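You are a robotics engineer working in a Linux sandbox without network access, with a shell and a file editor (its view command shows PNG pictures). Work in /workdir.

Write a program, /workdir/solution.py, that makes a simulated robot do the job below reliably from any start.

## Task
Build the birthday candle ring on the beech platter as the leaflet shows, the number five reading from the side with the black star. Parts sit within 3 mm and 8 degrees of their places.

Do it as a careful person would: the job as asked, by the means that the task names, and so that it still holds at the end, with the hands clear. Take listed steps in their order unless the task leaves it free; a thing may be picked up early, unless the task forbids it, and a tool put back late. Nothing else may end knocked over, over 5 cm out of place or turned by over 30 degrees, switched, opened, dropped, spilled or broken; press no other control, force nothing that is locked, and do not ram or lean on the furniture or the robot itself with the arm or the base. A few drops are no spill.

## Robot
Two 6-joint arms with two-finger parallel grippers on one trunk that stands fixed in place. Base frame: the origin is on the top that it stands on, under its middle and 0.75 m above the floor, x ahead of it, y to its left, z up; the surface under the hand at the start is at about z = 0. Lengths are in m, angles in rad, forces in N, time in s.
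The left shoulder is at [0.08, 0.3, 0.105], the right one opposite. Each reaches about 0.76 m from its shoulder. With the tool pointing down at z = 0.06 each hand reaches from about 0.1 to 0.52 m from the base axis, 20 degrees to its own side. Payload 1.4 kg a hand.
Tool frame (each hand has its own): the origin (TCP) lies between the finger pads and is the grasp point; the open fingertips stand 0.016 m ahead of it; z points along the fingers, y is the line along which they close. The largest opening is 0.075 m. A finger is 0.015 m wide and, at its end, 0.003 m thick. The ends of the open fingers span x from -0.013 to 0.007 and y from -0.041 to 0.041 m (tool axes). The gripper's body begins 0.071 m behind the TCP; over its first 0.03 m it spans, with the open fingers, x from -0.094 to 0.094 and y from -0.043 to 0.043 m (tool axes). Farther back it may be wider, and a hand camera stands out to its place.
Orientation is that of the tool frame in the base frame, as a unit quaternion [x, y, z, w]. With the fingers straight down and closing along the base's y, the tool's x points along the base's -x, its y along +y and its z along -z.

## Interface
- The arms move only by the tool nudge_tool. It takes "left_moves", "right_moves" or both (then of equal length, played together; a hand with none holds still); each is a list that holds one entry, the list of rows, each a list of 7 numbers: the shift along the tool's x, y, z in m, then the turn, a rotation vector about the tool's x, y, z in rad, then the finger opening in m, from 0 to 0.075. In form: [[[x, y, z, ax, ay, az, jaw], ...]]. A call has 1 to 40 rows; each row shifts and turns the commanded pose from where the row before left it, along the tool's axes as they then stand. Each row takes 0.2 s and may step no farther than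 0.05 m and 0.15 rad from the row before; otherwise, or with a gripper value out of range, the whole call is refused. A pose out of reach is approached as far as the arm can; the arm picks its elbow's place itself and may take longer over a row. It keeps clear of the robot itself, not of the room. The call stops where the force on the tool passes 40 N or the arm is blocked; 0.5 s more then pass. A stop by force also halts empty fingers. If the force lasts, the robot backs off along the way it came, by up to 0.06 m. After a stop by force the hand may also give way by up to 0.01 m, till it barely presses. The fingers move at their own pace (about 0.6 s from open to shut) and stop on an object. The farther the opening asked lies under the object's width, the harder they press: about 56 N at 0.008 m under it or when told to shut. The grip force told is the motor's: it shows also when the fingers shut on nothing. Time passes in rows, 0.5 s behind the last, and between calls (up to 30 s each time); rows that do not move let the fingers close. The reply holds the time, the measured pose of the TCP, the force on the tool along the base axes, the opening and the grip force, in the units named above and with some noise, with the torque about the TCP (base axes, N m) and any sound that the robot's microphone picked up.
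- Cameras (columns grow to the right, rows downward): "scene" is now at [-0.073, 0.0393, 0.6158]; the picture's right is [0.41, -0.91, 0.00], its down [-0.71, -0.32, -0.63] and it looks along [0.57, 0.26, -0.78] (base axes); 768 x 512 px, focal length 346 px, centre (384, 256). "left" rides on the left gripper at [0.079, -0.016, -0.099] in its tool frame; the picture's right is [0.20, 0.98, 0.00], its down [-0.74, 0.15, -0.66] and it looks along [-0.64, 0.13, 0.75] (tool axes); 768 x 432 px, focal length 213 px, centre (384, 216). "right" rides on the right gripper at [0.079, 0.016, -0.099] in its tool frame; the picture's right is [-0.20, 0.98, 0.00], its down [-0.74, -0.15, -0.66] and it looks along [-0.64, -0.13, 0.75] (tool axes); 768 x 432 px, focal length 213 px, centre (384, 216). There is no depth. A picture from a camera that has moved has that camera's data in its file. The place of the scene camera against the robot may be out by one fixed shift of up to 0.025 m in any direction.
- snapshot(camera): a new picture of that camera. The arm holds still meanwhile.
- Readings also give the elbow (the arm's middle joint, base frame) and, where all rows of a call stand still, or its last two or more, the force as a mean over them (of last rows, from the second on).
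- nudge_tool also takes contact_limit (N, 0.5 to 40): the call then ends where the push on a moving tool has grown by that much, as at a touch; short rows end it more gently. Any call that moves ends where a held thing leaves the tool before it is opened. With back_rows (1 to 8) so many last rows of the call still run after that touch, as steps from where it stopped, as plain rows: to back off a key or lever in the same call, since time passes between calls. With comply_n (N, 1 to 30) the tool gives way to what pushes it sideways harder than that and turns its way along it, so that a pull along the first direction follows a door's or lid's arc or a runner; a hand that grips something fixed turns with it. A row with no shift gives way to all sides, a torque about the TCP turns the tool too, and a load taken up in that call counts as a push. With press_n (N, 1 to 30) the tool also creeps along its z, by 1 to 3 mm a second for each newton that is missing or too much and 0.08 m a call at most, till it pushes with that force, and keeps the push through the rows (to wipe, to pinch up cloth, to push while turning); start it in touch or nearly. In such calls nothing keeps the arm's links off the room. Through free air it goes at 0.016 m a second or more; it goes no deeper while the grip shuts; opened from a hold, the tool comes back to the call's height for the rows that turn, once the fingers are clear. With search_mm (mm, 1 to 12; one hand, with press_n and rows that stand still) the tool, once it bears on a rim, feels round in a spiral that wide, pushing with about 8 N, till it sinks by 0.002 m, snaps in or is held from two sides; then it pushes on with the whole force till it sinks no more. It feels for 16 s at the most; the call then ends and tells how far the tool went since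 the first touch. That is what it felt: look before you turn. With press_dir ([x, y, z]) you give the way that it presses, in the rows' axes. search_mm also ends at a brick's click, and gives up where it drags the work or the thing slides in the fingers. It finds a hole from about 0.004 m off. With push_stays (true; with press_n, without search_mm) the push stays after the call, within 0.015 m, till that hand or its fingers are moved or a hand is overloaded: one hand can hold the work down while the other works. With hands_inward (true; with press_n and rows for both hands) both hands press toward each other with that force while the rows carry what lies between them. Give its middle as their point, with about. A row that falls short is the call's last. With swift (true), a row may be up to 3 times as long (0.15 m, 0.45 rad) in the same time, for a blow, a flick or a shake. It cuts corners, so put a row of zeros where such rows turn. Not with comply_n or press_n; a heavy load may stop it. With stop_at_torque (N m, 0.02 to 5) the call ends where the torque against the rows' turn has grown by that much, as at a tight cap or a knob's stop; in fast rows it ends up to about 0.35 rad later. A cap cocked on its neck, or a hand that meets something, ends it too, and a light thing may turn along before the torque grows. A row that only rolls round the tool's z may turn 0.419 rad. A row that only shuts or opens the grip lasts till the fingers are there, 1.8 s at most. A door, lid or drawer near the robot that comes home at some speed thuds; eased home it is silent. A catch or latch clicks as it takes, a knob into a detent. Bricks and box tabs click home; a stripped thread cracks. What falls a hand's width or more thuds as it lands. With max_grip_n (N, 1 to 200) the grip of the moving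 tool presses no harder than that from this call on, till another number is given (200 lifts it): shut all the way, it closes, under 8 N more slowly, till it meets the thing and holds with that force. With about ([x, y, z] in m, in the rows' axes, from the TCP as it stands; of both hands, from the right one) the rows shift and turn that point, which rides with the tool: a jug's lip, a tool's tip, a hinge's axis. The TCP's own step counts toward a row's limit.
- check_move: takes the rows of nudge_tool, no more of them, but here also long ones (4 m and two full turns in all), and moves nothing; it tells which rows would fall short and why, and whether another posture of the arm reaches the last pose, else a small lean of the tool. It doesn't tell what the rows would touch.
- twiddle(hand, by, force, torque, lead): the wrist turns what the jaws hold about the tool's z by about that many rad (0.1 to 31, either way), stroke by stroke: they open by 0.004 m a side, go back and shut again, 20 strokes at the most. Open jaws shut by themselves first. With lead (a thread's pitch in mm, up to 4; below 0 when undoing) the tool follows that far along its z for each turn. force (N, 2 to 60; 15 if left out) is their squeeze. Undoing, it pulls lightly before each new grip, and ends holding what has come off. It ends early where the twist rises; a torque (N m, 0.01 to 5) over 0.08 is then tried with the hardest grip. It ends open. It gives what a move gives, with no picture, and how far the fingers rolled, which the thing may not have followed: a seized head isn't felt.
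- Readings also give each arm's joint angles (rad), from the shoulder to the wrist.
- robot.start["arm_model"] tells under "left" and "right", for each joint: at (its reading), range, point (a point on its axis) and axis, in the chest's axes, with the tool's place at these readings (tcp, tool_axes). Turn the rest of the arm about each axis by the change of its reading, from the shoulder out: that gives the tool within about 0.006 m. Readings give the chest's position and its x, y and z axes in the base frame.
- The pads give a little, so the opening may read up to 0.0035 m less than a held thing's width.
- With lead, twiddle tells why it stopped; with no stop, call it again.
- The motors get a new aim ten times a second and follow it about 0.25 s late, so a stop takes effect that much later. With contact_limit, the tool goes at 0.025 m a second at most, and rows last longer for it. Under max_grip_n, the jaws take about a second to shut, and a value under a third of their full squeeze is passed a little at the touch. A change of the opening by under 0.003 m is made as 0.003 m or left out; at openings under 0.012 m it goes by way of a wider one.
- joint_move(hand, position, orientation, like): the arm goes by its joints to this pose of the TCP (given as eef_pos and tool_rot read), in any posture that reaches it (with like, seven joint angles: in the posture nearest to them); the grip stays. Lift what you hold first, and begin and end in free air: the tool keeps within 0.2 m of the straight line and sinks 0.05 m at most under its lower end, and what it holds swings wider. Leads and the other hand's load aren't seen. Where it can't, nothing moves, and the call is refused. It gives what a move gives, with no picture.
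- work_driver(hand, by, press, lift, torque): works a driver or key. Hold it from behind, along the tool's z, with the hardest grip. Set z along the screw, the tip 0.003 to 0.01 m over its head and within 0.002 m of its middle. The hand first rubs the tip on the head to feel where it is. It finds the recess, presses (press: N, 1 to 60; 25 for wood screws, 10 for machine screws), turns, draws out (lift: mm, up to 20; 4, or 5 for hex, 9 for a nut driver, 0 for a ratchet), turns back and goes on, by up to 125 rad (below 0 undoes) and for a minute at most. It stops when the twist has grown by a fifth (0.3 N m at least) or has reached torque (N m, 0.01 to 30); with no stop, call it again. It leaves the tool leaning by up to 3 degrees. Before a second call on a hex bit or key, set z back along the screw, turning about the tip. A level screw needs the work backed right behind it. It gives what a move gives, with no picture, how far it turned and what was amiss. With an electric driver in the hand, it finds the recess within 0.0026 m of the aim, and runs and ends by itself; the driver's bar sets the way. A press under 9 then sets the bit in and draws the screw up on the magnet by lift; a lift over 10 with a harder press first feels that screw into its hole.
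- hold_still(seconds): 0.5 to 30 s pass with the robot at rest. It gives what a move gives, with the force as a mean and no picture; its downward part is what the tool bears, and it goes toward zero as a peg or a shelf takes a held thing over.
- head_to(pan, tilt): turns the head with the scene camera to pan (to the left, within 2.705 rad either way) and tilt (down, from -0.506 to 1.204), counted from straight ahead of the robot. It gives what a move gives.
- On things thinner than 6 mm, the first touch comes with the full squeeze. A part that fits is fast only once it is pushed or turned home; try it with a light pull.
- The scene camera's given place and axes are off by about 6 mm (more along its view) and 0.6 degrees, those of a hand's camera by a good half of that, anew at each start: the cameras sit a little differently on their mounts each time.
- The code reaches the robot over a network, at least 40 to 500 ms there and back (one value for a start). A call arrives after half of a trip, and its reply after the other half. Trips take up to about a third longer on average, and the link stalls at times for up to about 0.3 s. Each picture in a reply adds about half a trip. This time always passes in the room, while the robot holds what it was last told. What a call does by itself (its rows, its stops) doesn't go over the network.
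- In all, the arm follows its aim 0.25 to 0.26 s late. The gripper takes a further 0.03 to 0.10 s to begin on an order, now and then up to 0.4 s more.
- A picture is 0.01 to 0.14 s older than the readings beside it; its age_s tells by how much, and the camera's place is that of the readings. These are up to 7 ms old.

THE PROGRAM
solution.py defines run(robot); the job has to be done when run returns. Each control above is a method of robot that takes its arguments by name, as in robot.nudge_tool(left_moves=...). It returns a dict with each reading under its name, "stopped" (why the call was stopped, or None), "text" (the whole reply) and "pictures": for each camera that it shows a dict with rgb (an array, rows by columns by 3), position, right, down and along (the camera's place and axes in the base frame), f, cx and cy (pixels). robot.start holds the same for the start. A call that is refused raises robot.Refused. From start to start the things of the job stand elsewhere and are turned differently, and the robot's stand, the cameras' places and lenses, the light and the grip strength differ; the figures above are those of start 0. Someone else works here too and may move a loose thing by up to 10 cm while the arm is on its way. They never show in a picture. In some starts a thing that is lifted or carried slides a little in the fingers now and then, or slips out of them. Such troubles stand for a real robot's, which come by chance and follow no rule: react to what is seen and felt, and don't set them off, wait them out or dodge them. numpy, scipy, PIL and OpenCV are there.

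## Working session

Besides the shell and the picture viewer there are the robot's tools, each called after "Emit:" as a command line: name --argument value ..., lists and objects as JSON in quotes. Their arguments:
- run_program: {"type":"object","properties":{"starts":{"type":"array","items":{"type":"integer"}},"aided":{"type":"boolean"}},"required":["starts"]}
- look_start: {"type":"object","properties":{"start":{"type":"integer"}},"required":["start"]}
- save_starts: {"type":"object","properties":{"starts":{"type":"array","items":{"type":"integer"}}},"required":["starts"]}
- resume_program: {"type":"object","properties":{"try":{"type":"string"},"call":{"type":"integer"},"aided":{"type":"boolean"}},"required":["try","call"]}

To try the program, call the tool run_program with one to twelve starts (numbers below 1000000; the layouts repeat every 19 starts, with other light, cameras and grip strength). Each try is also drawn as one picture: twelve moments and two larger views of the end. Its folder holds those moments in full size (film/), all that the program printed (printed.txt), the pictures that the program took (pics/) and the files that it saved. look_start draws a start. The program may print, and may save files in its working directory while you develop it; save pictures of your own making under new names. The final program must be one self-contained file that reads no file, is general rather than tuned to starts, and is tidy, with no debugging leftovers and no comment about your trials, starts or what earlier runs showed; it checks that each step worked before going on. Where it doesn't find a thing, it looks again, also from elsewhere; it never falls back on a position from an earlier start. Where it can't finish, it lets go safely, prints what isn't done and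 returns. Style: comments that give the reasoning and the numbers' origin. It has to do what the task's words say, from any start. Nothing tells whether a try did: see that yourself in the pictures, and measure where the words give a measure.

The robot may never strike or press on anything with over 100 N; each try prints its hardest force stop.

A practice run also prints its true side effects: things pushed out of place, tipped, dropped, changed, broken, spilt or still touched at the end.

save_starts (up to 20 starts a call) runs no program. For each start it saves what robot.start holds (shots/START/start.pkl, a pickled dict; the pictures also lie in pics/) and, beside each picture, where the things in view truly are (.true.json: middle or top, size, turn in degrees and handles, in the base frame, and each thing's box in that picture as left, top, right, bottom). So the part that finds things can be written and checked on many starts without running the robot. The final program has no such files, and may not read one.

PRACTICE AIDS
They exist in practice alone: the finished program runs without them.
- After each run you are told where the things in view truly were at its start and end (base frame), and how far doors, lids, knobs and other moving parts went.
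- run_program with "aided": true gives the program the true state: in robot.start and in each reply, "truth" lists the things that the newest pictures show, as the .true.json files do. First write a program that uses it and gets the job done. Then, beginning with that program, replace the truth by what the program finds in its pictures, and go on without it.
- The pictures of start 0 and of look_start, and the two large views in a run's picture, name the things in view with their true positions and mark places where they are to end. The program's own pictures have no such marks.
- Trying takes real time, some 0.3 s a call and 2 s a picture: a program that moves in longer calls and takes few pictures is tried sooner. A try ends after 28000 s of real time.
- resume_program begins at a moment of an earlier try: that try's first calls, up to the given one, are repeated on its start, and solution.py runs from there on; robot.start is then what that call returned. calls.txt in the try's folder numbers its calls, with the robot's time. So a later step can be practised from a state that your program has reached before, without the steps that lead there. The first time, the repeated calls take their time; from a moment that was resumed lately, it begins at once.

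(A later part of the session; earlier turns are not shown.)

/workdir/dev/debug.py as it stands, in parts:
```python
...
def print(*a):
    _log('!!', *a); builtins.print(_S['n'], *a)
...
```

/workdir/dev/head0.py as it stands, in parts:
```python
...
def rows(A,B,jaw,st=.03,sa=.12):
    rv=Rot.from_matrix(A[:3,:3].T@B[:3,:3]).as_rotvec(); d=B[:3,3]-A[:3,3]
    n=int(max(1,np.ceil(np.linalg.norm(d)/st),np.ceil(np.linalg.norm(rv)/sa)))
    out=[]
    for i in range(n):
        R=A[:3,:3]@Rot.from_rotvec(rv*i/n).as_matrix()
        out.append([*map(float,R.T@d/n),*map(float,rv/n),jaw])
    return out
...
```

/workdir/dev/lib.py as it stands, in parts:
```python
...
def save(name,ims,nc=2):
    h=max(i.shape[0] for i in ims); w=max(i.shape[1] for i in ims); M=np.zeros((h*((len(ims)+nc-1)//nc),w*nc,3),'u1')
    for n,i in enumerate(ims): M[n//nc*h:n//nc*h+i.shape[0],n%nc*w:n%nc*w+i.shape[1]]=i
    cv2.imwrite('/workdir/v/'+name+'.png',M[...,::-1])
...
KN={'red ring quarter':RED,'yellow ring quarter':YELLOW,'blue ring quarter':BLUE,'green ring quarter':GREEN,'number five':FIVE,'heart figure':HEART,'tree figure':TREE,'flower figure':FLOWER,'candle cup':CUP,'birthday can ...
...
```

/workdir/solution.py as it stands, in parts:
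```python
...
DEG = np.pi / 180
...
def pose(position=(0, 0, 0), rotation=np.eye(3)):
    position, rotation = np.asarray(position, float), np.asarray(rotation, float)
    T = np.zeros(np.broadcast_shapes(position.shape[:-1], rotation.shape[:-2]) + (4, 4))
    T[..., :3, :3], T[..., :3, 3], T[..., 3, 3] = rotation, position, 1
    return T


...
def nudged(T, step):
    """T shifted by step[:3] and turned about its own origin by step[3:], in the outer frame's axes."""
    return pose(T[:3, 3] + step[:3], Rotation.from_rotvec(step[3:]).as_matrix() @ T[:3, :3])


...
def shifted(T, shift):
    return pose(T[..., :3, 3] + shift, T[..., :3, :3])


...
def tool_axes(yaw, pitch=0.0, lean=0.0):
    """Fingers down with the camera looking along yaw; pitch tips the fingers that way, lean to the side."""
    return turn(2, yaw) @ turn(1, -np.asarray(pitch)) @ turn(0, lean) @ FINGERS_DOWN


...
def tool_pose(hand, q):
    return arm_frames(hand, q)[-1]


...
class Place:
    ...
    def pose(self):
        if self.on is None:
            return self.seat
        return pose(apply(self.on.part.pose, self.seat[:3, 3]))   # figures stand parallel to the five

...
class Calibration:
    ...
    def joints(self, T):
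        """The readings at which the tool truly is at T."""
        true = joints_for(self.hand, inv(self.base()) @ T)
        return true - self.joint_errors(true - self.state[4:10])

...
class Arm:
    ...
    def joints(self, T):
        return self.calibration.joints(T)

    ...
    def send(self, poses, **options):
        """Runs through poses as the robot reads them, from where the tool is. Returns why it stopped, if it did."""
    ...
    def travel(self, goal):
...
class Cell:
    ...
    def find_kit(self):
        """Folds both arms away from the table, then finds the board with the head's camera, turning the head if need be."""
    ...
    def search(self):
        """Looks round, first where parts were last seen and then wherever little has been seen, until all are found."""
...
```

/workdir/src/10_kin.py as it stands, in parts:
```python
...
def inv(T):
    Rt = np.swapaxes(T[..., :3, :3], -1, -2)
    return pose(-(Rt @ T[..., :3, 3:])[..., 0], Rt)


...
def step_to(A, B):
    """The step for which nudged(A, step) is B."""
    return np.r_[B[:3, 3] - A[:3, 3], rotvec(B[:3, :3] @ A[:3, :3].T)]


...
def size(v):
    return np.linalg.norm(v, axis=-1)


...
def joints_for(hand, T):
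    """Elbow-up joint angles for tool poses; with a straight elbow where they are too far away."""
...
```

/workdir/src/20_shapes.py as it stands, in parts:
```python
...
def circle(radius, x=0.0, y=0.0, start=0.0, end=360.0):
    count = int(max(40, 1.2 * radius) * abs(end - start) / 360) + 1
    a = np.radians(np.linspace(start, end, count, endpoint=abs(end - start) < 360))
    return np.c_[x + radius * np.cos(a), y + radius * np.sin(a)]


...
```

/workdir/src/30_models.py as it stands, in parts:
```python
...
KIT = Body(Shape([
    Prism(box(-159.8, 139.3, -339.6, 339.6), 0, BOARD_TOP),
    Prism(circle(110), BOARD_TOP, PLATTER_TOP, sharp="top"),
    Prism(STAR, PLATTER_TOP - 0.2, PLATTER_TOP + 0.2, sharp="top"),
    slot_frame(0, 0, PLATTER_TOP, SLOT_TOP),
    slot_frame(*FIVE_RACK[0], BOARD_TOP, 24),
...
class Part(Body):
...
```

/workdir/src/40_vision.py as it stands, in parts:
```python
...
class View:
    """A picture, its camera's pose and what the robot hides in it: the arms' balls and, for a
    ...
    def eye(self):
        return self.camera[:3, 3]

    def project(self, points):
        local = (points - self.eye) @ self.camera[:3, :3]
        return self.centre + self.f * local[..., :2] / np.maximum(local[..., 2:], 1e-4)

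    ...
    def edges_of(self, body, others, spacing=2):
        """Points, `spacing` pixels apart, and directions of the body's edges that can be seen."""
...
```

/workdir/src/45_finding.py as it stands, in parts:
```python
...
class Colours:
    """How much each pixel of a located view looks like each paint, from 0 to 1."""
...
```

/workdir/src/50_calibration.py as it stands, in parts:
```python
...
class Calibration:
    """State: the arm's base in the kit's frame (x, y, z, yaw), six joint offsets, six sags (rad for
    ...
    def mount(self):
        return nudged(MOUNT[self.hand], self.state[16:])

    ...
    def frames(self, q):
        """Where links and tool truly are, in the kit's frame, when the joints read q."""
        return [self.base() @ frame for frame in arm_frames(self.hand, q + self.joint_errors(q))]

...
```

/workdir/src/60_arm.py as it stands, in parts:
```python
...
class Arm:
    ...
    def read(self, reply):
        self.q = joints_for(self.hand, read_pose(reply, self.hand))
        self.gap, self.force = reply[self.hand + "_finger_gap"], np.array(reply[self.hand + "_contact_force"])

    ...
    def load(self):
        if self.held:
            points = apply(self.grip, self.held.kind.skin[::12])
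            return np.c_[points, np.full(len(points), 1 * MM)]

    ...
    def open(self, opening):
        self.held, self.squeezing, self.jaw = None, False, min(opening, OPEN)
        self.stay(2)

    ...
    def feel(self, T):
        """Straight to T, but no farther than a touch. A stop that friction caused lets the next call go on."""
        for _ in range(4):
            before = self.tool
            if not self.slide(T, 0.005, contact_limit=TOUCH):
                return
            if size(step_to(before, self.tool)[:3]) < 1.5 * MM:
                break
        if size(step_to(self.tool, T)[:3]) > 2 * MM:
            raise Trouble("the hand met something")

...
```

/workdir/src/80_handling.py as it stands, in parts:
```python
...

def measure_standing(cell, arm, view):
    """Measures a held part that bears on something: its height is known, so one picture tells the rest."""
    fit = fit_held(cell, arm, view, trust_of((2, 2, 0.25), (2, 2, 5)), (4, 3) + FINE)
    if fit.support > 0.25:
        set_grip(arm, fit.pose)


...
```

```bash
cd /workdir; awk '/c234 /{f=1} f' runs/011_start40/log.txt | grep -vE "^   c.*rows[0-9]+  tool" | head -n 120 | cut -c1-170 | sed 's/ rows/ r/; s/contact_limit/cl/; s/measure_/m_/; s/blur1.[0-9]* //; s/cpu.*//'
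```

```text
   c234 t404 l r2 {'cl': 10} tool[ -7.1  -0.4 122.1] foot[-0.8  0.1 44.7] gap30.5 F[2.5 1.5 1.4]  
  look c235 p57 sup0.60 n1035 trim [-1.4  0.5 -0.3] [-0.1 -0.6  0.2] 
  m_carried five [-0.1 -0.1  0.1] [ 0.   0.2 -0.2] sup 0.58 0.63 n 471 at [-0.3  0.4 45.2] tilt 0.5
   c241 t411 l r7 {'press_n': 6} tool[ -1.1  -0.7 116.3] foot[ 8.2 -0.4 39.3] gap30.2 F[-0.5  0.4  6.5]  
  look c242 p58 sup0.58 n1027 trim [-1.1  0.4  0.5] [-0.  -0.7  0.1] 
  m_standing five [-7.9  0.  -0.2] [0.2 6.8 2.3] sup 0.59 n 477 at [ 1.6 -0.3 40.8] tilt 4.8
  look c245 p59 sup0.58 n1035 trim [-1.   0.  -0.2] [-0.1 -0.5  0. ] 
  m_carried five [ 0.7  0.  -0.1] [-0.  -0.4  0. ] sup 0.58 0.59 n 450 at [-5.2  0.4 40.5] tilt 1.5
   c251 t419 l r7 {'press_n': 6} tool[ -4.8   0.9 108.6] foot[ 4.9  0.8 32.4] gap30.2 F[-1.8 -2.1  5.8]  
   c252 t421 l r5 {'press_n': 14} tool[ -1.3   0.1 102.8] foot[10.5 -0.2 27. ] gap30.5 F[-12.   -1.6  17.1]  
RELEASE held-home [10.2 -0.2  0.8] [-0.2 -2.5  0.2]
  look c256 p60 sup0.54 n1218 trim [-2.  -0.2  0. ] [-0.1 -0.7  0.1] 
  released five [('0.61', '[0.4 0.4 0.4] [-0.2 -0.6 -0.2]'), ('0.60', '[0.6 0.7 0.1] [ 0.  -0.1 -0.3]')]
TAKE cup [-152.   133.1   24.3] -> cup at 22.5 degrees left cost 0.7 tooltilt 0 spot [ 0.   0.  11.5] grip [ 0.   0.  19.5] 
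  look c258 p61 sup0.55 n1152 trim [-0.4 -0.1 -2.5] [ 0.  -0.2 -0.1] 
  measure cup [ 0.3 -0.  -0.2] [-0.  -0.  -1.4] sup 0.79 0.81 0.73 0.72 0.78 0.81 0.74 0.71 n 114 at [-151.7  133.    10.9] tilt 0.0
   c260 t436 l r5 {'cl': 10} tool[-152.5  132.7   42.7] gap35.3 F[ 0.3 -1.2  1.7]  
   c261 t438 l r3 {'max_grip_n': 35} tool[-152.3  132.8   42.3] gap22.1 F[-1.6 -2.   0.4]  
  look c262 p62 sup0.48 n990 trim [-0.5 -0.4 -2. ] [0.3 0.  0.1] 
  m_standing cup [-0.1 -0.2 -0.2] [-0.9  1.  -0.2] sup 0.76 n 115 at [-152.4  133.1   10.8] tilt 1.3
PUT cup at 22.5 degrees [77.6 32.  34.8] rim 45.3
  look c265 p63 sup0.48 n2089 trim [-0.3 -0.3 -0.6] [-0.3  0.   0. ] 
  m_carried cup [ 0.1  0.1 -0.1] [-0.  0.  0.] sup 0.73 0.74 n 117 at [76.9 32.3 61.5] tilt 0.1
  m_carrier red quarter [0.1 0.5 0. ] [-0.   0.  -0.3] sup 0.66 n 339 at [54.4 54.3 27.6] tilt 0.2
   c267 t448 l r3 {'cl': 10} tool[77.2 32.9 81.4] foot[77.3 31.8 49. ] gap22.1 F[0.  0.4 1.4]  
  look c268 p64 sup0.50 n2144 trim [-0.3  0.3 -0.8] [-0.4  0.1  0.1] 
  m_carried cup [ 0.1 -0.  -0. ] [-0.1  0.1  0. ] sup 0.71 0.72 n 115 at [77.2 32.2 48.8] tilt 0.3
  m_carrier red quarter [-0.2  0.2  0. ] [-0.  0. -0.] sup 0.73 n 319 at [54.2 54.4 27.6] tilt 0.2
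   c273 t454 l r6 {'press_n': 6} tool[76.4 34.4 67.9] foot[76.6 33.7 35.5] gap22.1 F[4.8 0.  8. ]  
   c274 t456 l r5 {'press_n': 14} tool[76.3 34.4 67.3] foot[76.7 33.7 34.9] gap22.1 F[ 3.2 -0.8 14.1]  
RELEASE held-home [-0.6  1.   0.6] [ 0.4 -0.3  0.1]
  look c278 p65 sup0.51 n2203 trim [-0.1 -0.4 -0.6] [-0.3  0.  -0.1] 
  m_carrier red quarter [0.1 0.3 0. ] [ 0.   0.  -0.3] sup 0.59 n 361 at [54.3 54.7 27.7] tilt 0.2
LOSE cup [77.4 32.5 47.9] None
  released cup at 22.5 degrees [('0.59', '[-23.   22.2  -7.1] [  0.   -0.2 120. ]'), ('0.73', '[-0.1 -0.   2.3] [-0.7 -0.8  0. ]')]
!! cup at 22.5 degrees: the cup at 22.5 degrees doesn't stand as it should
SEARCH ['cup']
  look c281 p66 sup0.57 n2164 trim [-1.1  0.2 -0.8] [-0.1 -0.4  0.3] 
  look c283 p67 sup0.53 n1696 trim [-1.7 -0.8  0.7] [ 0.3 -0.7 -0.1] 
  look c285 p68 sup0.59 n1777 trim [-1.4  1.  -0.4] [-0.4 -0.3 -0.1] 
  look c286 p69 sup0.72 n1487 blur0.93 head 
  found cup [126.3 377.7  13.1] tilt 0 yaw -1 sup 0.48 paint 0.54 None
  still missing [] leaflet [200.  -67.5] 
TAKE cup [-214.1  306.5   13.2] -> cup at 22.5 degrees left cost 0.7 tooltilt 0 spot [ 0.   0.  11.5] grip [ 0.   0.  19.5] 
  look c288 p70 sup0.67 n821 trim [ 0.8 -0.3 -3.2] [-0.7 -0.5  0. ] 
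  measure cup [ 0.3  0.2 -0.2] [-0.  -0.  -2.6] sup 0.85 0.86 0.71 0.72 0.85 0.85 0.71 0.72 n 114 at [-213.9  306.8   -0.1] tilt 0.1
   c290 t489 l r5 {'cl': 10} tool[-214.3  305.9   32.7] gap35.3 F[-0.3 -0.2  1.6]  
   c292 t492 l r3 {'max_grip_n': 35} tool[-214.2  306.5   30.7] gap22.8 F[-0.3 -4.4  0.8]  
  look c293 p71 sup0.63 n762 trim [ 0.1 -0.7 -2.7] [-0.6 -0.4  0.2] 
  m_standing cup [ 0.3 -0.3 -0.1] [-1.6  0.2 -0.5] sup 0.76 n 112 at [-214.4  306.6   -0.3] tilt 1.6
PUT cup at 22.5 degrees [77.4 32.8 34.8] rim 45.3
  look c296 p72 sup0.60 n1656 trim [-0.2 -0.6  0.7] [-0.1 -0.3 -0.1] 
  m_carried cup [-0.   0.2 -0.1] [0.3 0.4 0. ] sup 0.79 0.83 n 120 at [75.  31.4 62.6] tilt 0.6
  m_carrier red quarter [ 0.2 -0.   0. ] [0.  0.  0.3] sup 0.57 n 323 at [54.5 54.7 27.7] tilt 0.2
   c302 t505 l r3 {'cl': 10} tool[70.7 32.5 91.3] foot[71.  31.6 60.1] gap22.8 F[-5.5 -2.   1.5] stopped in row 3 (left hand): the force on the tool changed
   c303 t506 l r3 {'cl': 10} tool[69.6 32.3 91.7] foot[69.8 31.4 60.4] gap22.8 F[-0.8 -2.2  1. ] stopped in row 3 (left hand): the force on the tool changed
!! cup at 22.5 degrees: the hand met something
PUT rack [-110.  264.   11.] rim 21.3
LOSE cup [126.3 377.7  13.1] None
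  look c306 p73 sup0.68 n623 trim [-0.2  0.  -1.2] [-0.6 -0.2 -0.1] 
  m_carried cup [-0.2  0.9  0.8] [-0.8 -0.   0. ] sup 0.68 0.75 n 118 at [-109.7  265.2   37.3] tilt 1.4
   c308 t516 l r3 {'cl': 10} tool[-109.   262.2   56.4] foot[-109.3  264.8   26. ] gap22.8 F[-0.9  0.1  0.7]  
  look c309 p74 sup0.72 n534 trim [-0.9  0.2 -1.1] [-0.7 -0.3  0.1] 
  m_carried cup [ 0.1 -0.1  0. ] [-0.4 -0.  -0. ] sup 0.71 0.71 n 117 at [-110.   265.1   25.9] tilt 0.2
   c315 t522 l r6 {'press_n': 6} tool[-109.8  261.8   42.2] foot[-109.9  264.5   11.9] gap22.8 F[0.  0.  0.9]  
   c316 t524 l r5 {'press_n': 14} tool[-109.4  261.7   38.2] foot[-109.5  264.6    7.9] gap22.8 F[-0.8  2.1 12.9]  
RELEASE held-home [ 0.5  0.8 -2.4] [ 0.5 -0.2 -0.1]
  look c320 p75 sup0.70 n636 trim [-0.5 -0.  -1.6] [-0.7 -0.3  0.1] 
  measure cup [ 0.3 -0.2 -0. ] [ 0.  -0.   0.2] sup 0.67 0.60 0.64 0.65 0.67 0.61 0.64 0.64 n 114 at [-109.7  263.8   11. ] tilt 0.0
  released rack [('0.64', '[ 0.3 -0.2 -0. ] [ 0.  -0.  -0.9]'), ('0.64', '[ 0.3 -0.2 -0. ] [ 0.  -0.  -1.1]')]
SEARCH ['cup']
  look c323 p76 sup0.55 n2282 trim [0.4 0.4 0.2] [0.  0.2 0.2] 
  look c325 p77 sup0.50 n2156 trim [-0.5  0.9 -0.3] [-0.5 -0.1  0.2] 
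  look c327 p78 sup0.65 n2680 trim [ 1.3 -1.  -0.4] [ 0.1 -0.2 -0. ] 
  look c328 p79 sup0.71 n1232 blur0.94 head 
  look c330 p80 sup0.64 n2236 trim [-1.7  0.3 -0.4] [-0.4 -0.1  0.1] 
  look c332 p81 sup0.57 n1643 trim [-0.9 -1.1 -0.2] [ 0.2 -0.1 -0.1] 
  look c334 p82 sup0.58 n2206 trim [ 1.  -0.2 -0.2] [-0.1  0.2 -0.1] 
  look c335 p83 sup0.72 n1311 blur0.94 head 
  look c337 p84 sup0.65 n2259 trim [-0.8 -0.5 -0.2] [-0.4 -0.1 -0.2] 
  look c339 p85 sup0.62 n1277 trim [-0.5 -0.4  0.4] [ 0.2 -0.4 -0.2] 
  look c341 p86 sup0.62 n2068 trim [ 0.5 -0.3 -0.3] [-0.2  0.   0. ] 
  look c342 p87 sup0.71 n1406 blur0.94 head 
  found cup [77.6 32.1 48. ] tilt 0 yaw 0 sup 0.62 paint 0.43 cup at 22.5 degrees
  still missing [] leaflet [200.  -67.5] 
TAKE cup [-226.   102.9   13. ] -> cup at -22.5 degrees left cost 0.7 tooltilt 0 spot [ 0.   0.  11.5] grip [ 0.   0.  19.5] 
  look c344 p88 sup0.53 n1006 trim [-0.2 -1.3 -0.6] [-0.6  0.   0.1] 
  measure cup [ 0.3 -0.2 -0. ] [ 0.   0.1 -0.3] sup 0.91 0.91 0.76 0.78 0.91 0.90 0.77 0.78 n 115 at [-225.6  102.7   -0.1] tilt 0.1
   c345 t610 l r5 {'cl': 10} tool[-225.2  101.6   30.2] gap34.8 F[-0.6  3.4  0.7]  
   c347 t612 l r3 {'max_grip_n': 35} tool[-225.5  102.9   31.1] gap22.1 F[0.9 1.1 1.1]  
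  look c348 p89 sup0.48 n984 trim [ 0.4 -3.  -0.2] [-0.6 -0.   0.1] 
  m_standing cup [-1.6  0.2 -0.1] [-0.1  2.5  0.2] sup 0.86 n 111 at [-226.2  101.3   -0.2] tilt 2.3
PUT cup at -22.5 degrees [ 77.6 -31.7  35.5] rim 46.0
  look c351 p90 sup0.52 n1517 trim [ 0.1 -1.4 -0.8] [ 0.   0.4 -0.3] 
  m_carried cup [0.1 0.1 0. ] [ 0.2 -0.1 -0. ] sup 0.76 0.76 n 114 at [ 75.9 -32.3  60.1] tilt 0.6
  m_carrier yellow quarter [ 0.1 -0.1  0. ] [-0.   0.  -0.4] sup 0.72 n 390 at [ 54.6 -53.7  28.4] tilt 0.2
   c356 t624 l r3 {'cl': 10} tool[ 77.  -32.   82.3] foot[ 76.9 -32.3  50.8] gap22.1 F[2.8 0.6 1.2]  
  look c357 p91 sup0.52 n1519 trim [ 0.1 -0.1 -0.6] [ 0.1  0.4 -0.1] 
  m_carried cup [ 0.1 -0.  -0. ] [-0.  -0.1 -0. ] sup 0.73 0.75 n 116 at [ 77.  -30.5  50.7] tilt 0.3
  m_carrier yellow quarter [0.1 0.  0. ] [-0. -0. -0.] sup 0.78 n 392 at [ 54.7 -53.7  28.4] tilt 0.2
   c363 t630 l r6 {'press_n': 6} tool[ 76.7 -32.5  75.3] foot[ 76.7 -33.   43.9] gap22.1 F[-3.1 -0.2  5.3]  
  look c364 p92 sup0.52 n1494 trim [-0.2 -0.3 -0.1] [-0.1  0.2 -0.1] 
  m_carrier yellow quarter [0.1 0.  0. ] [-0. -0. -0.] sup 0.76 n 392 at [ 54.7 -53.7  28.5] tilt 0.3
  m_standing cup [ 0.  -0.5 -0. ] [ 0.6  0.2 -0.4] sup 0.74 n 116 at [ 76.6 -33.2  46. ] tilt 0.3
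  look c367 p93 sup0.51 n1513 trim [ 0.2 -1.6 -0.6] [ 0.   0.3 -0.3] 
  m_carried cup [ 0.   0.1 -0. ] [ 0.2 -0.   0. ] sup 0.73 0.73 n 118 at [ 79.6 -32.4  49.4] tilt 0.7
  m_carrier yellow quarter [ 0. -0.  0.] [-0. -0.  0.] sup 0.73 n 404 at [ 54.7 -53.7  28.5] tilt 0.3
   c373 t639 l r6 {'press_n': 6} tool[ 77.9 -32.   65.8] foot[ 78.1 -33.3  35.7] gap22.1 F[4.  1.3 6.5]  
   c374 t640 l r5 {'press_n': 14} tool[ 77.5 -32.6  64.6] foot[ 77.8 -34.   34.6] gap22.1 F[ 2.4  1.7 14.5]  
RELEASE held-home [ 0.1 -1.9 -0.2] [-0.4 -0.4 -0.1]
  look c378 p94 sup0.52 n1631 trim [ 0.2 -0.3 -0.8] [ 0.   0.4 -0.2] 
  m_carrier yellow quarter [ 0.  -0.1  0. ] [-0.  -0.   0.1] sup 0.78 n 379 at [ 54.8 -53.8  28.5] tilt 0.3
  released cup at -22.5 degrees [('0.62', '[ 0.  -0.   0.4] [-0.3 -0.3 -0.3]'), ('0.62', '[-0.2  0.3  0. ] [-0.  -0.  -0.2]')]
TAKE cup [-177.6  245.1   13.2] -> cup at 67.5 degrees left cost 0.7 tooltilt 0 spot [ 0.   0.  11.5] grip [ 0.   0.  19.5] 
  look c380 p95 sup0.76 n963 trim [-0.5 -0.8 -1.8] [-0.7 -0.3 -0. ] 
  measure cup [-0.6  0.2 -0.2] [-0.1  0.1 -1.5] sup 0.88 0.88 0.78 0.78 0.88 0.88 0.78 0.78 n 112 at [-178.2  245.4   -0.1] tilt 0.0
   c382 t654 l r5 {'cl': 10} tool[-178.3  245.6   30.9] gap35.0 F[-0.2 -0.7  2. ]  
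   c383 t656 l r3 {'max_grip_n': 35} tool[-178.5  245.6   30.1] gap22.1 F[-0.2 -4.1  0.5]  
  look c384 p96 sup0.73 n876 trim [ 0.2 -1.7 -1.5] [-0.7 -0.1 -0. ] 
  m_standing cup [-0.3  0.3 -0.1] [ 0.5 -2.  -0.6] sup 0.81 n 114 at [-178.1  245.2   -0.2] tilt 2.0
```

```bash
cd /workdir; ls runs/011_start40/pics | head -8; ls runs/011_start40/pics | wc -l; cat >> dev/lib.py <<'E'
BYNAME={k.name:k for k in KN.values()}
def run_dir(name): return glob.glob(f'/workdir/runs/*{name}*')[-1]
def run_view(d,n):
    "picture number n of a run, as a View with its parts"
    V={v['number']:v for v in pickle.load(open(d+'/views.pkl','rb'))}[n]
    f=sorted(x for x in glob.glob(d+'/pics/*.json') if '/000_' not in x and 'true' not in x)[n-1]
    p=json.load(open(f)); p['rgb']=cv2.imread(f[:-4]+'png')[...,::-1].copy()
    v=View(p,V['camera'],V['balls'],V['mount'],V['gap']); v.pic=p; v.parts=[Part(BYNAME[k],T) for k,T in V['parts']]; v.held=v.parts[V['held'][0]] if V['held'] else None
    v.colours=Colours(v,[KIT],V['cast']); v.info=V; return v
def zoom(v,point,bodies=(),r=.05,px=560,others=None,col=(0,255,255)):
    w=r*v.f/size(point-v.eye); c=v.project(point); k=px/2/w; s=-1 if v.mount is not None else 1
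    M=np.array([[s*k,0,px/2-s*k*c[0]],[0,s*k,px/2-s*k*c[1]]]); im=cv2.warpAffine(v.rgb,M,(px,px),flags=cv2.INTER_CUBIC)
    for b in bodies:
        for x,y in v.project(v.edges_of(b,others or bodies,1.5)[0])@M[:,:2].T+M[:,2]: cv2.circle(im,(int(x*16),int(y*16)),12,col,-1,cv2.LINE_AA,4)
    return im
E
cat > /tmp/z.py <<'E'
exec(open('/workdir/dev/lib.py').read())
d=run_dir('011_start40'); ims=[]
for n in (38,39,57):
    v=run_view(d,n); ims+=[zoom(v,np.array([0,0,.05]),[],.04,420)]
for n in (38,39,57):
    v=run_view(d,n); ims+=[zoom(v,np.array([0,0,.05]),[KIT,*v.parts],.04,420)]
save('z',ims,3)
E
python3 /tmp/z.py
```

```text
000_left.json
000_left.png
000_right.json
000_right.png
000_scene.json
000_scene.png
005_scene.json
005_scene.png
330
```

View /workdir/v/z.png

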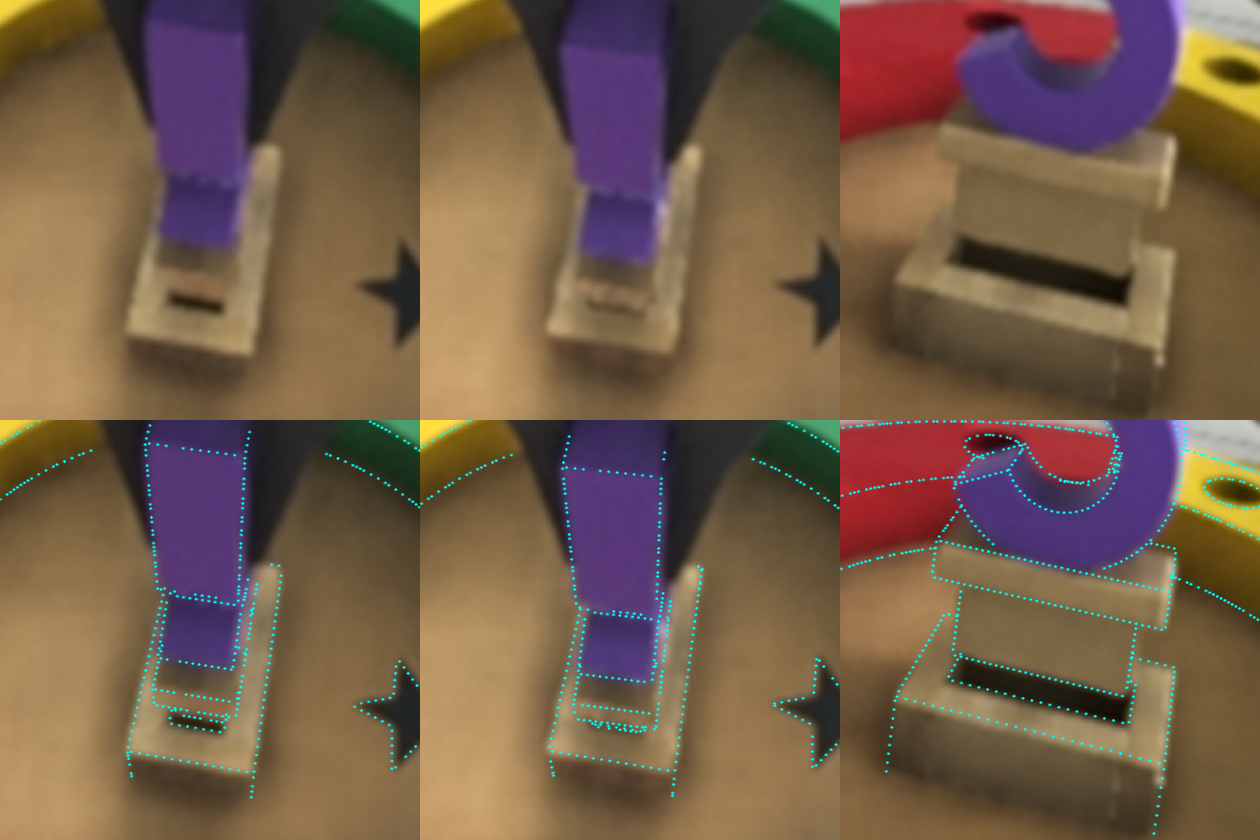

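```bash
cd /workdir
cat > dev/hyst_run.py <<'E'

import pickle
def run(robot):
    cell=Cell(robot); R=[]; last={}
    call=cell.call
    def c(control,**k):
        r=call(control,**k); last.update({x:v for x,v in r.items() if x.startswith('left') or x=='time_s'}); R.append(dict(kind='move',rows=k.get('left_moves'),r=dict(last),q=cell.arms[0].q.copy())); return r
    cell.call=c
    cell.find_kit(); cell.search(); arm=cell.arms[0]; rng=np.random.default_rng(1); arm.jaw=.04
    def look(tag):
        v=cell.look(arm); R.append(dict(kind='look',tag=tag,camera=v.camera,located=v.located,q=arm.q.copy(),state=arm.calibration.state.copy(),mount=v.mount))
    for n,(x,y,z,yaw,pitch) in enumerate([(.05,.05,.075,45,12),(-.07,-.03,.07,0,0),(0,0,.11,80,0)]):
        T=pose((x,y,z),tool_axes(yaw*DEG,0)); T=nudged(T,np.r_[0,0,0,0,-pitch*DEG,0]); arm.travel(arm.joints(T)); look(n); look(n)
        home=tool_pose('left',arm.q); cmd=np.zeros(3)
        for i in range(36):
            d=rng.normal(0,1,3)*rng.choice([.0005,.001,.002])-.25*cmd; cmd+=d
            arm.send([shifted(tool_pose('left',arm.q),d)]); look(n)
    pickle.dump(R,open('hyst.pkl','wb'))
E
cat src/[1-8]*.py dev/hyst_run.py > solution.py
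```

```text
(no output)
```

Emit:
run_program --starts '[42,47,50]'

```text
start 42: the program ran to its end; ended at 230 s after 245 calls; force stops 0; side effects: none; picture: runs/012_start42/film.png
truly, at the start (base frame, m): beech platter middle [0.312, 0.348, 0.026], turned -91.0 degrees; red ring quarter middle [0.32, 0.113, 0.02], turned -91.0 degrees; yellow ring quarter middle [0.408, 0.581, 0.02], turned -91.0 degrees; green ring quarter middle [0.328, 0.583, 0.02], turned -91.0 degrees; blue ring quarter middle [0.408, 0.122, 0.02], turned 88.0 degrees; candle cup middle [0.119, 0.7, 0.013], turned 179.0 degrees; birthday candle middle [0.243, 0.209, 0.047], turned -91.0 degrees; candle cup middle [0.071, 0.555, 0.013], turned 34.0 degrees; birthday candle middle [0.243, 0.165, 0.047], turned -91.0 degrees; candle cup middle [0.162, 0.623, 0.024], turned 26.0 degrees; birthday candle middle [0.242, 0.121, 0.047], turned -91.0 degrees; candle cup middle [0.089, 0.608, 0.013], turned 162.0 degrees; birthday candle middle [0.241, 0.077, 0.047], turned -91.0 degrees; candle cup middle [0.158, 0.57, 0.024], turned 52.0 degrees; birthday candle middle [0.241, 0.033, 0.047], turned -91.0 degrees; heart figure middle [0.177, 0.18, 0.034], turned -91.0 degrees
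truly, at the end (base frame, m): beech platter middle [0.312, 0.348, 0.026], turned -91.0 degrees; red ring quarter middle [0.32, 0.113, 0.02], turned -91.0 degrees; yellow ring quarter middle [0.408, 0.581, 0.02], turned -91.0 degrees; green ring quarter middle [0.328, 0.583, 0.02], turned -91.0 degrees; blue ring quarter middle [0.408, 0.122, 0.02], turned 88.0 degrees; candle cup middle [0.119, 0.7, 0.013], turned 179.0 degrees; birthday candle middle [0.243, 0.209, 0.047], turned -91.0 degrees; candle cup middle [0.071, 0.555, 0.013], turned 34.0 degrees; birthday candle middle [0.243, 0.165, 0.047], turned -91.0 degrees; candle cup middle [0.162, 0.623, 0.024], turned 26.0 degrees; birthday candle middle [0.242, 0.121, 0.047], turned -91.0 degrees; candle cup middle [0.089, 0.608, 0.013], turned 162.0 degrees; birthday candle middle [0.241, 0.077, 0.047], turned -91.0 degrees; candle cup middle [0.158, 0.57, 0.024], turned 52.0 degrees; birthday candle middle [0.241, 0.033, 0.047], turned -91.0 degrees; heart figure middle [0.177, 0.18, 0.034], turned -91.0 degrees

start 47: the program ran to its end; ended at 283 s after 245 calls; force stops 0; side effects: none; picture: runs/012_start47/film.png
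truly, at the start (base frame, m): beech platter middle [0.306, 0.353, 0.026], turned -89.0 degrees; red ring quarter middle [0.3, 0.141, 0.02], turned -96.0 degrees; yellow ring quarter middle [0.395, 0.589, 0.02], turned -89.0 degrees; green ring quarter middle [0.315, 0.588, 0.02], turned -89.0 degrees; blue ring quarter middle [0.413, 0.153, 0.02], turned -86.0 degrees; candle cup middle [0.103, 0.707, 0.013], turned 68.0 degrees; birthday candle middle [0.242, 0.212, 0.047], turned -89.0 degrees; candle cup middle [0.112, 0.659, 0.013], turned -50.0 degrees; birthday candle middle [0.242, 0.168, 0.047], turned -89.0 degrees; candle cup middle [0.146, 0.483, 0.024], turned 23.0 degrees; birthday candle middle [0.243, 0.124, 0.047], turned -89.0 degrees; candle cup middle [0.088, 0.454, 0.013], turned -46.0 degrees; birthday candle middle [0.244, 0.08, 0.047], turned -89.0 degrees; candle cup middle [0.106, 0.604, 0.013], turned -104.0 degrees; birthday candle middle [0.244, 0.036, 0.047], turned -89.0 degrees; heart figure middle [0.176, 0.181, 0.034], turned -89.0 degrees
truly, at the end (base frame, m): beech platter middle [0.306, 0.353, 0.026], turned -89.0 degrees; red ring quarter middle [0.3, 0.141, 0.02], turned -96.0 degrees; yellow ring quarter middle [0.395, 0.589, 0.02], turned -89.0 degrees; green ring quarter middle [0.315, 0.588, 0.02], turned -89.0 degrees; blue ring quarter middle [0.413, 0.153, 0.02], turned -86.0 degrees; candle cup middle [0.103, 0.707, 0.013], turned 68.0 degrees; birthday candle middle [0.242, 0.212, 0.047], turned -89.0 degrees; candle cup middle [0.112, 0.659, 0.013], turned -50.0 degrees; birthday candle middle [0.242, 0.168, 0.047], turned -89.0 degrees; candle cup middle [0.146, 0.483, 0.024], turned 23.0 degrees; birthday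 candle middle [0.243, 0.124, 0.047], turned -89.0 degrees; candle cup middle [0.088, 0.454, 0.013], turned -46.0 degrees; birthday candle middle [0.244, 0.08, 0.047], turned -89.0 degrees; candle cup middle [0.106, 0.604, 0.013], turned -104.0 degrees; birthday candle middle [0.244, 0.036, 0.047], turned -89.0 degrees; heart figure middle [0.176, 0.181, 0.034], turned -89.0 degrees

start 50: the program ran to its end; ended at 267 s after 253 calls; force stops 0; side effects: none; picture: runs/012_start50/film.png
truly, at the start (base frame, m): beech platter middle [0.32, 0.371, 0.026], turned -90.0 degrees; red ring quarter middle [0.331, 0.136, 0.02], turned -90.0 degrees; yellow ring quarter middle [0.414, 0.605, 0.02], turned -90.0 degrees; green ring quarter middle [0.334, 0.606, 0.02], turned -90.0 degrees; blue ring quarter middle [0.411, 0.135, 0.02], turned -90.0 degrees; candle cup middle [0.073, 0.575, 0.013], turned 24.0 degrees; birthday candle middle [0.253, 0.231, 0.047], turned -90.0 degrees; candle cup middle [0.09, 0.621, 0.013], turned 57.0 degrees; birthday candle middle [0.253, 0.187, 0.047], turned -90.0 degrees; candle cup middle [0.145, 0.546, 0.013], turned -116.0 degrees; birthday candle middle [0.253, 0.143, 0.047], turned -90.0 degrees; candle cup middle [0.079, 0.452, 0.013], turned -154.0 degrees; birthday candle middle [0.252, 0.099, 0.047], turned -90.0 degrees; candle cup middle [0.18, 0.475, 0.024], turned -157.0 degrees; birthday candle middle [0.252, 0.055, 0.047], turned -90.0 degrees; heart figure middle [0.187, 0.202, 0.034], turned -90.0 degrees
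truly, at the end (base frame, m): beech platter middle [0.32, 0.371, 0.026], turned -90.0 degrees; red ring quarter middle [0.331, 0.136, 0.02], turned -90.0 degrees; yellow ring quarter middle [0.414, 0.605, 0.02], turned -90.0 degrees; green ring quarter middle [0.334, 0.606, 0.02], turned -90.0 degrees; blue ring quarter middle [0.411, 0.135, 0.02], turned -90.0 degrees; candle cup middle [0.073, 0.575, 0.013], turned 24.0 degrees; birthday candle middle [0.253, 0.231, 0.047], turned -90.0 degrees; candle cup middle [0.09, 0.621, 0.013], turned 57.0 degrees; birthday candle middle [0.253, 0.187, 0.047], turned -90.0 degrees; candle cup middle [0.145, 0.546, 0.013], turned -116.0 degrees; birthday candle middle [0.253, 0.143, 0.047], turned -90.0 degrees; candle cup middle [0.079, 0.452, 0.013], turned -154.0 degrees; birthday candle middle [0.252, 0.099, 0.047], turned -90.0 degrees; candle cup middle [0.18, 0.475, 0.024], turned -157.0 degrees; birthday candle middle [0.252, 0.055, 0.047], turned -90.0 degrees; heart figure middle [0.187, 0.202, 0.034], turned -90.0 degrees
```

```bash
cd /workdir; cat > dev/hy1.py <<'E'
exec(open('/workdir/dev/lib.py').read())
from PIL import Image,ImageDraw
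im=np.full((3*330,6*230,3),255,'u1')
for row,st in enumerate((42,47,50)):
    R=pickle.load(open(run_dir(f'012_start{st}')+'/hyst.pkl','rb')); L=[r for r in R if r['kind']=='look']
    cal=Calibration('left',np.eye(4)); cal.state=L[-1]['state']
    for n in range(3):
        l=[r for r in L if r['tag']==n]
        q=np.array([r['q'] for r in l]); qt=np.array([cal.joints(r['camera']@inv(cal.mount())) for r in l])
        e=np.array([step_to(cal.frames(r['q'])[-1],r['camera']@inv(cal.mount())) for r in l])
        print(st,n,'tool err sd',e[:,:3].std(0)*1e3,e[:,3:].std(0)/DEG,'repeat',(e[1]-e[0])[:3]*1e3,'joint sd mrad',(qt-q).std(0)*1e3,'ptp',np.ptp(qt-q,axis=0)*1e3)
        if n==0:
          for j in range(6):
            x=(q[:,j]-q[:,j].mean())*1e3; y=(qt[:,j]-q[:,j]); y=(y-y.mean())*1e3
            P=np.c_[j*230+115+x*9,row*330+165-y*30].astype(np.int32); cv2.polylines(im,[P],False,(0,0,200),1,cv2.LINE_AA)
            for p in P: cv2.circle(im,tuple(map(int,p)),2,(200,0,0),-1)
save('hy',[im],1)
E
python3 dev/hy1.py
```

```text
42 0 tool err sd [0.19 0.56 0.25] [0.01 0.04 0.09] repeat [0.01 0.03 0.01] joint sd mrad [1.89 0.79 0.56 0.59 0.29 0.46] ptp [6.1  4.47 2.55 2.67 1.16 1.98]
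42 1 tool err sd [0.19 0.37 0.2 ] [0.01 0.04 0.09] repeat [-0.01 -0.03 -0.01] joint sd mrad [2.14 0.75 0.82 1.03 0.19 0.74] ptp [10.07  3.35  3.85  4.57  0.63  3.5 ]
42 2 tool err sd [0.19 0.53 0.17] [0.02 0.03 0.11] repeat [0.   0.   0.02] joint sd mrad [2.38 0.74 0.73 0.68 0.35 0.63] ptp [7.71 3.19 3.39 4.13 1.63 2.78]
47 0 tool err sd [0.22 0.59 0.2 ] [0.01 0.03 0.1 ] repeat [0.02 0.03 0.  ] joint sd mrad [2.13 0.58 0.62 0.48 0.28 0.59] ptp [6.38 2.64 2.67 2.18 0.97 1.99]
47 1 tool err sd [0.14 0.34 0.16] [0.01 0.03 0.09] repeat [-0. -0.  0.] joint sd mrad [1.99 0.47 0.65 0.78 0.15 0.77] ptp [7.39 1.92 3.18 3.03 0.64 3.35]
47 2 tool err sd [0.19 0.52 0.15] [0.01 0.03 0.11] repeat [-0.04 -0.02  0.01] joint sd mrad [2.25 0.53 0.6  0.76 0.24 0.53] ptp [7.21 2.29 2.73 3.4  1.21 1.97]
50 0 tool err sd [0.25 0.55 0.2 ] [0.02 0.03 0.09] repeat [-0.    0.01  0.01] joint sd mrad [1.8  0.82 0.97 0.62 0.28 0.54] ptp [6.42 3.08 4.53 2.78 1.02 2.28]
50 1 tool err sd [0.21 0.44 0.12] [0.01 0.03 0.1 ] repeat [-0.03  0.01  0.09] joint sd mrad [2.22 0.67 0.62 0.68 0.19 0.66] ptp [7.52 2.7  2.85 2.72 0.87 2.77]
50 2 tool err sd [0.22 0.51 0.12] [0.02 0.03 0.1 ] repeat [-0.06  0.03  0.03] joint sd mrad [2.   0.66 0.52 0.51 0.23 0.49] ptp [6.24 3.4  2.56 1.93 1.02 2.52]
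```

View /workdir/v/hy.png

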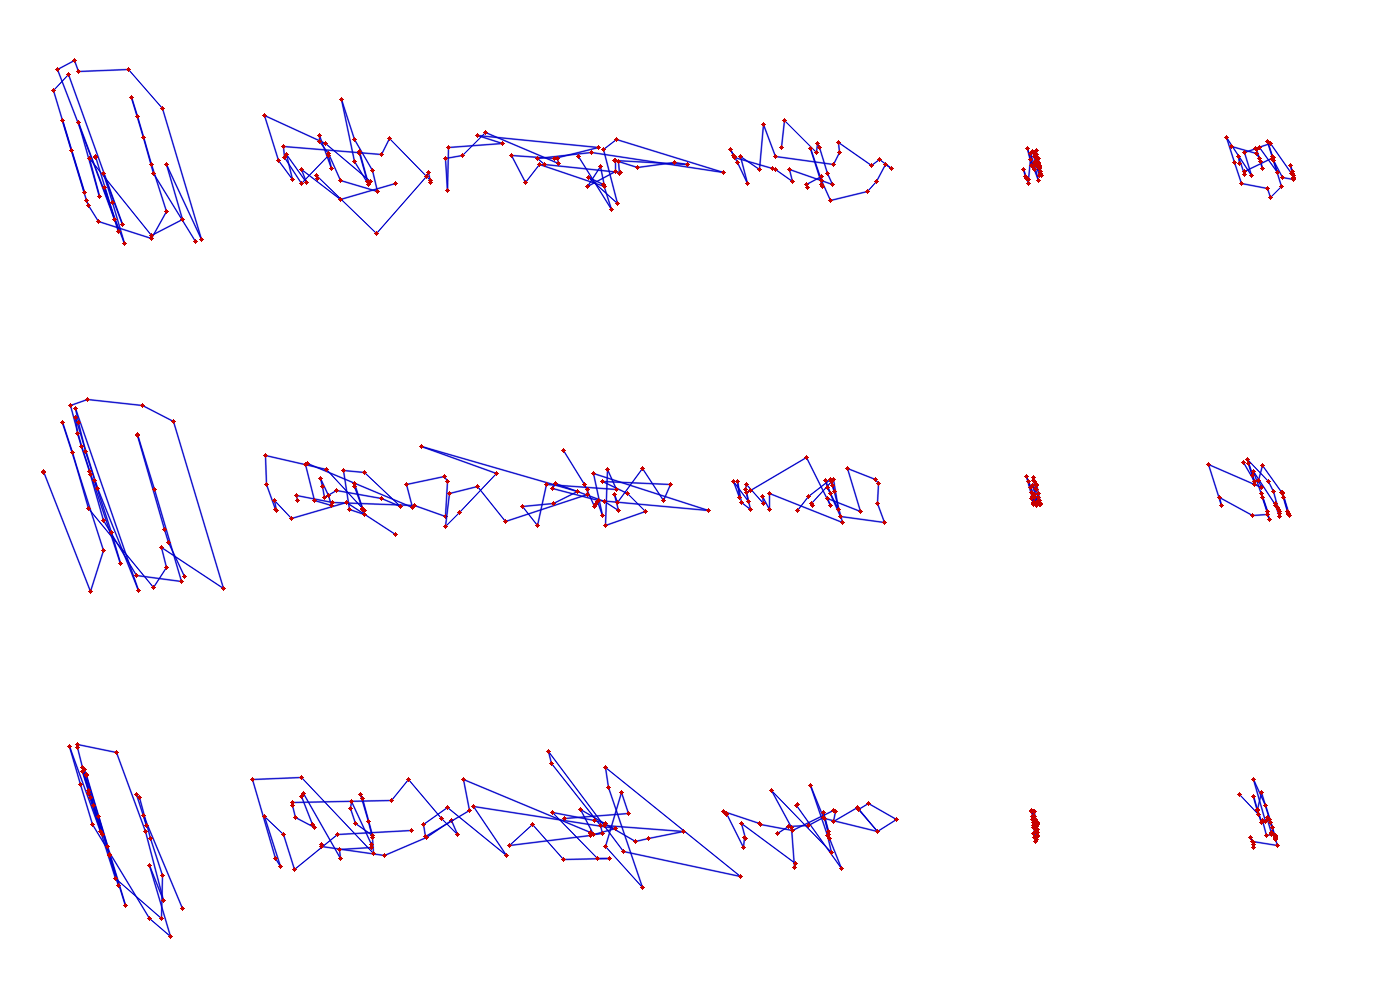

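```bash
cd /workdir; cat > dev/hy2.py <<'E'
exec(open('/workdir/dev/lib.py').read())
im=np.full((6*170,3*460,3),255,'u1')
for col,st in enumerate((42,47,50)):
    R=pickle.load(open(run_dir(f'012_start{st}')+'/hyst.pkl','rb'))
    i0=[i for i,r in enumerate(R) if r['kind']=='look'][0]; C=tool_pose('left',R[i0]['q']); rows=[]
    for r,l in zip(R[i0+2::2][:36],R[i0+3::2]):
        for row in r['rows'][0]: C=C@pose(row[:3],Rotation.from_rotvec(row[3:6]).as_matrix())
        rows.append([joints_for('left',C),r['q'],l['q']])
    A=np.array(rows); A=(A-A.mean(0,keepdims=True)[:,:1])*1e3
    print(st,'look-move sd',(A[:,2]-A[:,1]).std(0),'read-cmd sd',(A[:,2]-A[:,0]).std(0))
    for j in range(6):
        for k,c in ((0,(0,0,0)),(2,(220,0,0))):
            y=A[:,k,j]-A[:,k,j].mean(); P=np.c_[col*460+10+np.arange(36)*12,j*170+85-y*6].astype(np.int32); cv2.polylines(im,[P],False,c,1,cv2.LINE_AA)
            for p in P: cv2.circle(im,tuple(map(int,p)),2,c,-1)
save('hy',[im],1)
E
python3 dev/hy2.py
```

```text
42 look-move sd [0.73 0.87 1.08 1.02 1.18 0.91] read-cmd sd [1.06 2.   2.07 3.08 1.18 3.08]
47 look-move sd [0.64 0.89 1.08 1.06 0.9  0.84] read-cmd sd [1.56 2.8  2.35 2.94 1.05 3.48]
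50 look-move sd [0.64 0.86 1.38 1.23 1.2  0.87] read-cmd sd [1.26 2.12 2.14 2.66 0.84 3.5 ]
```

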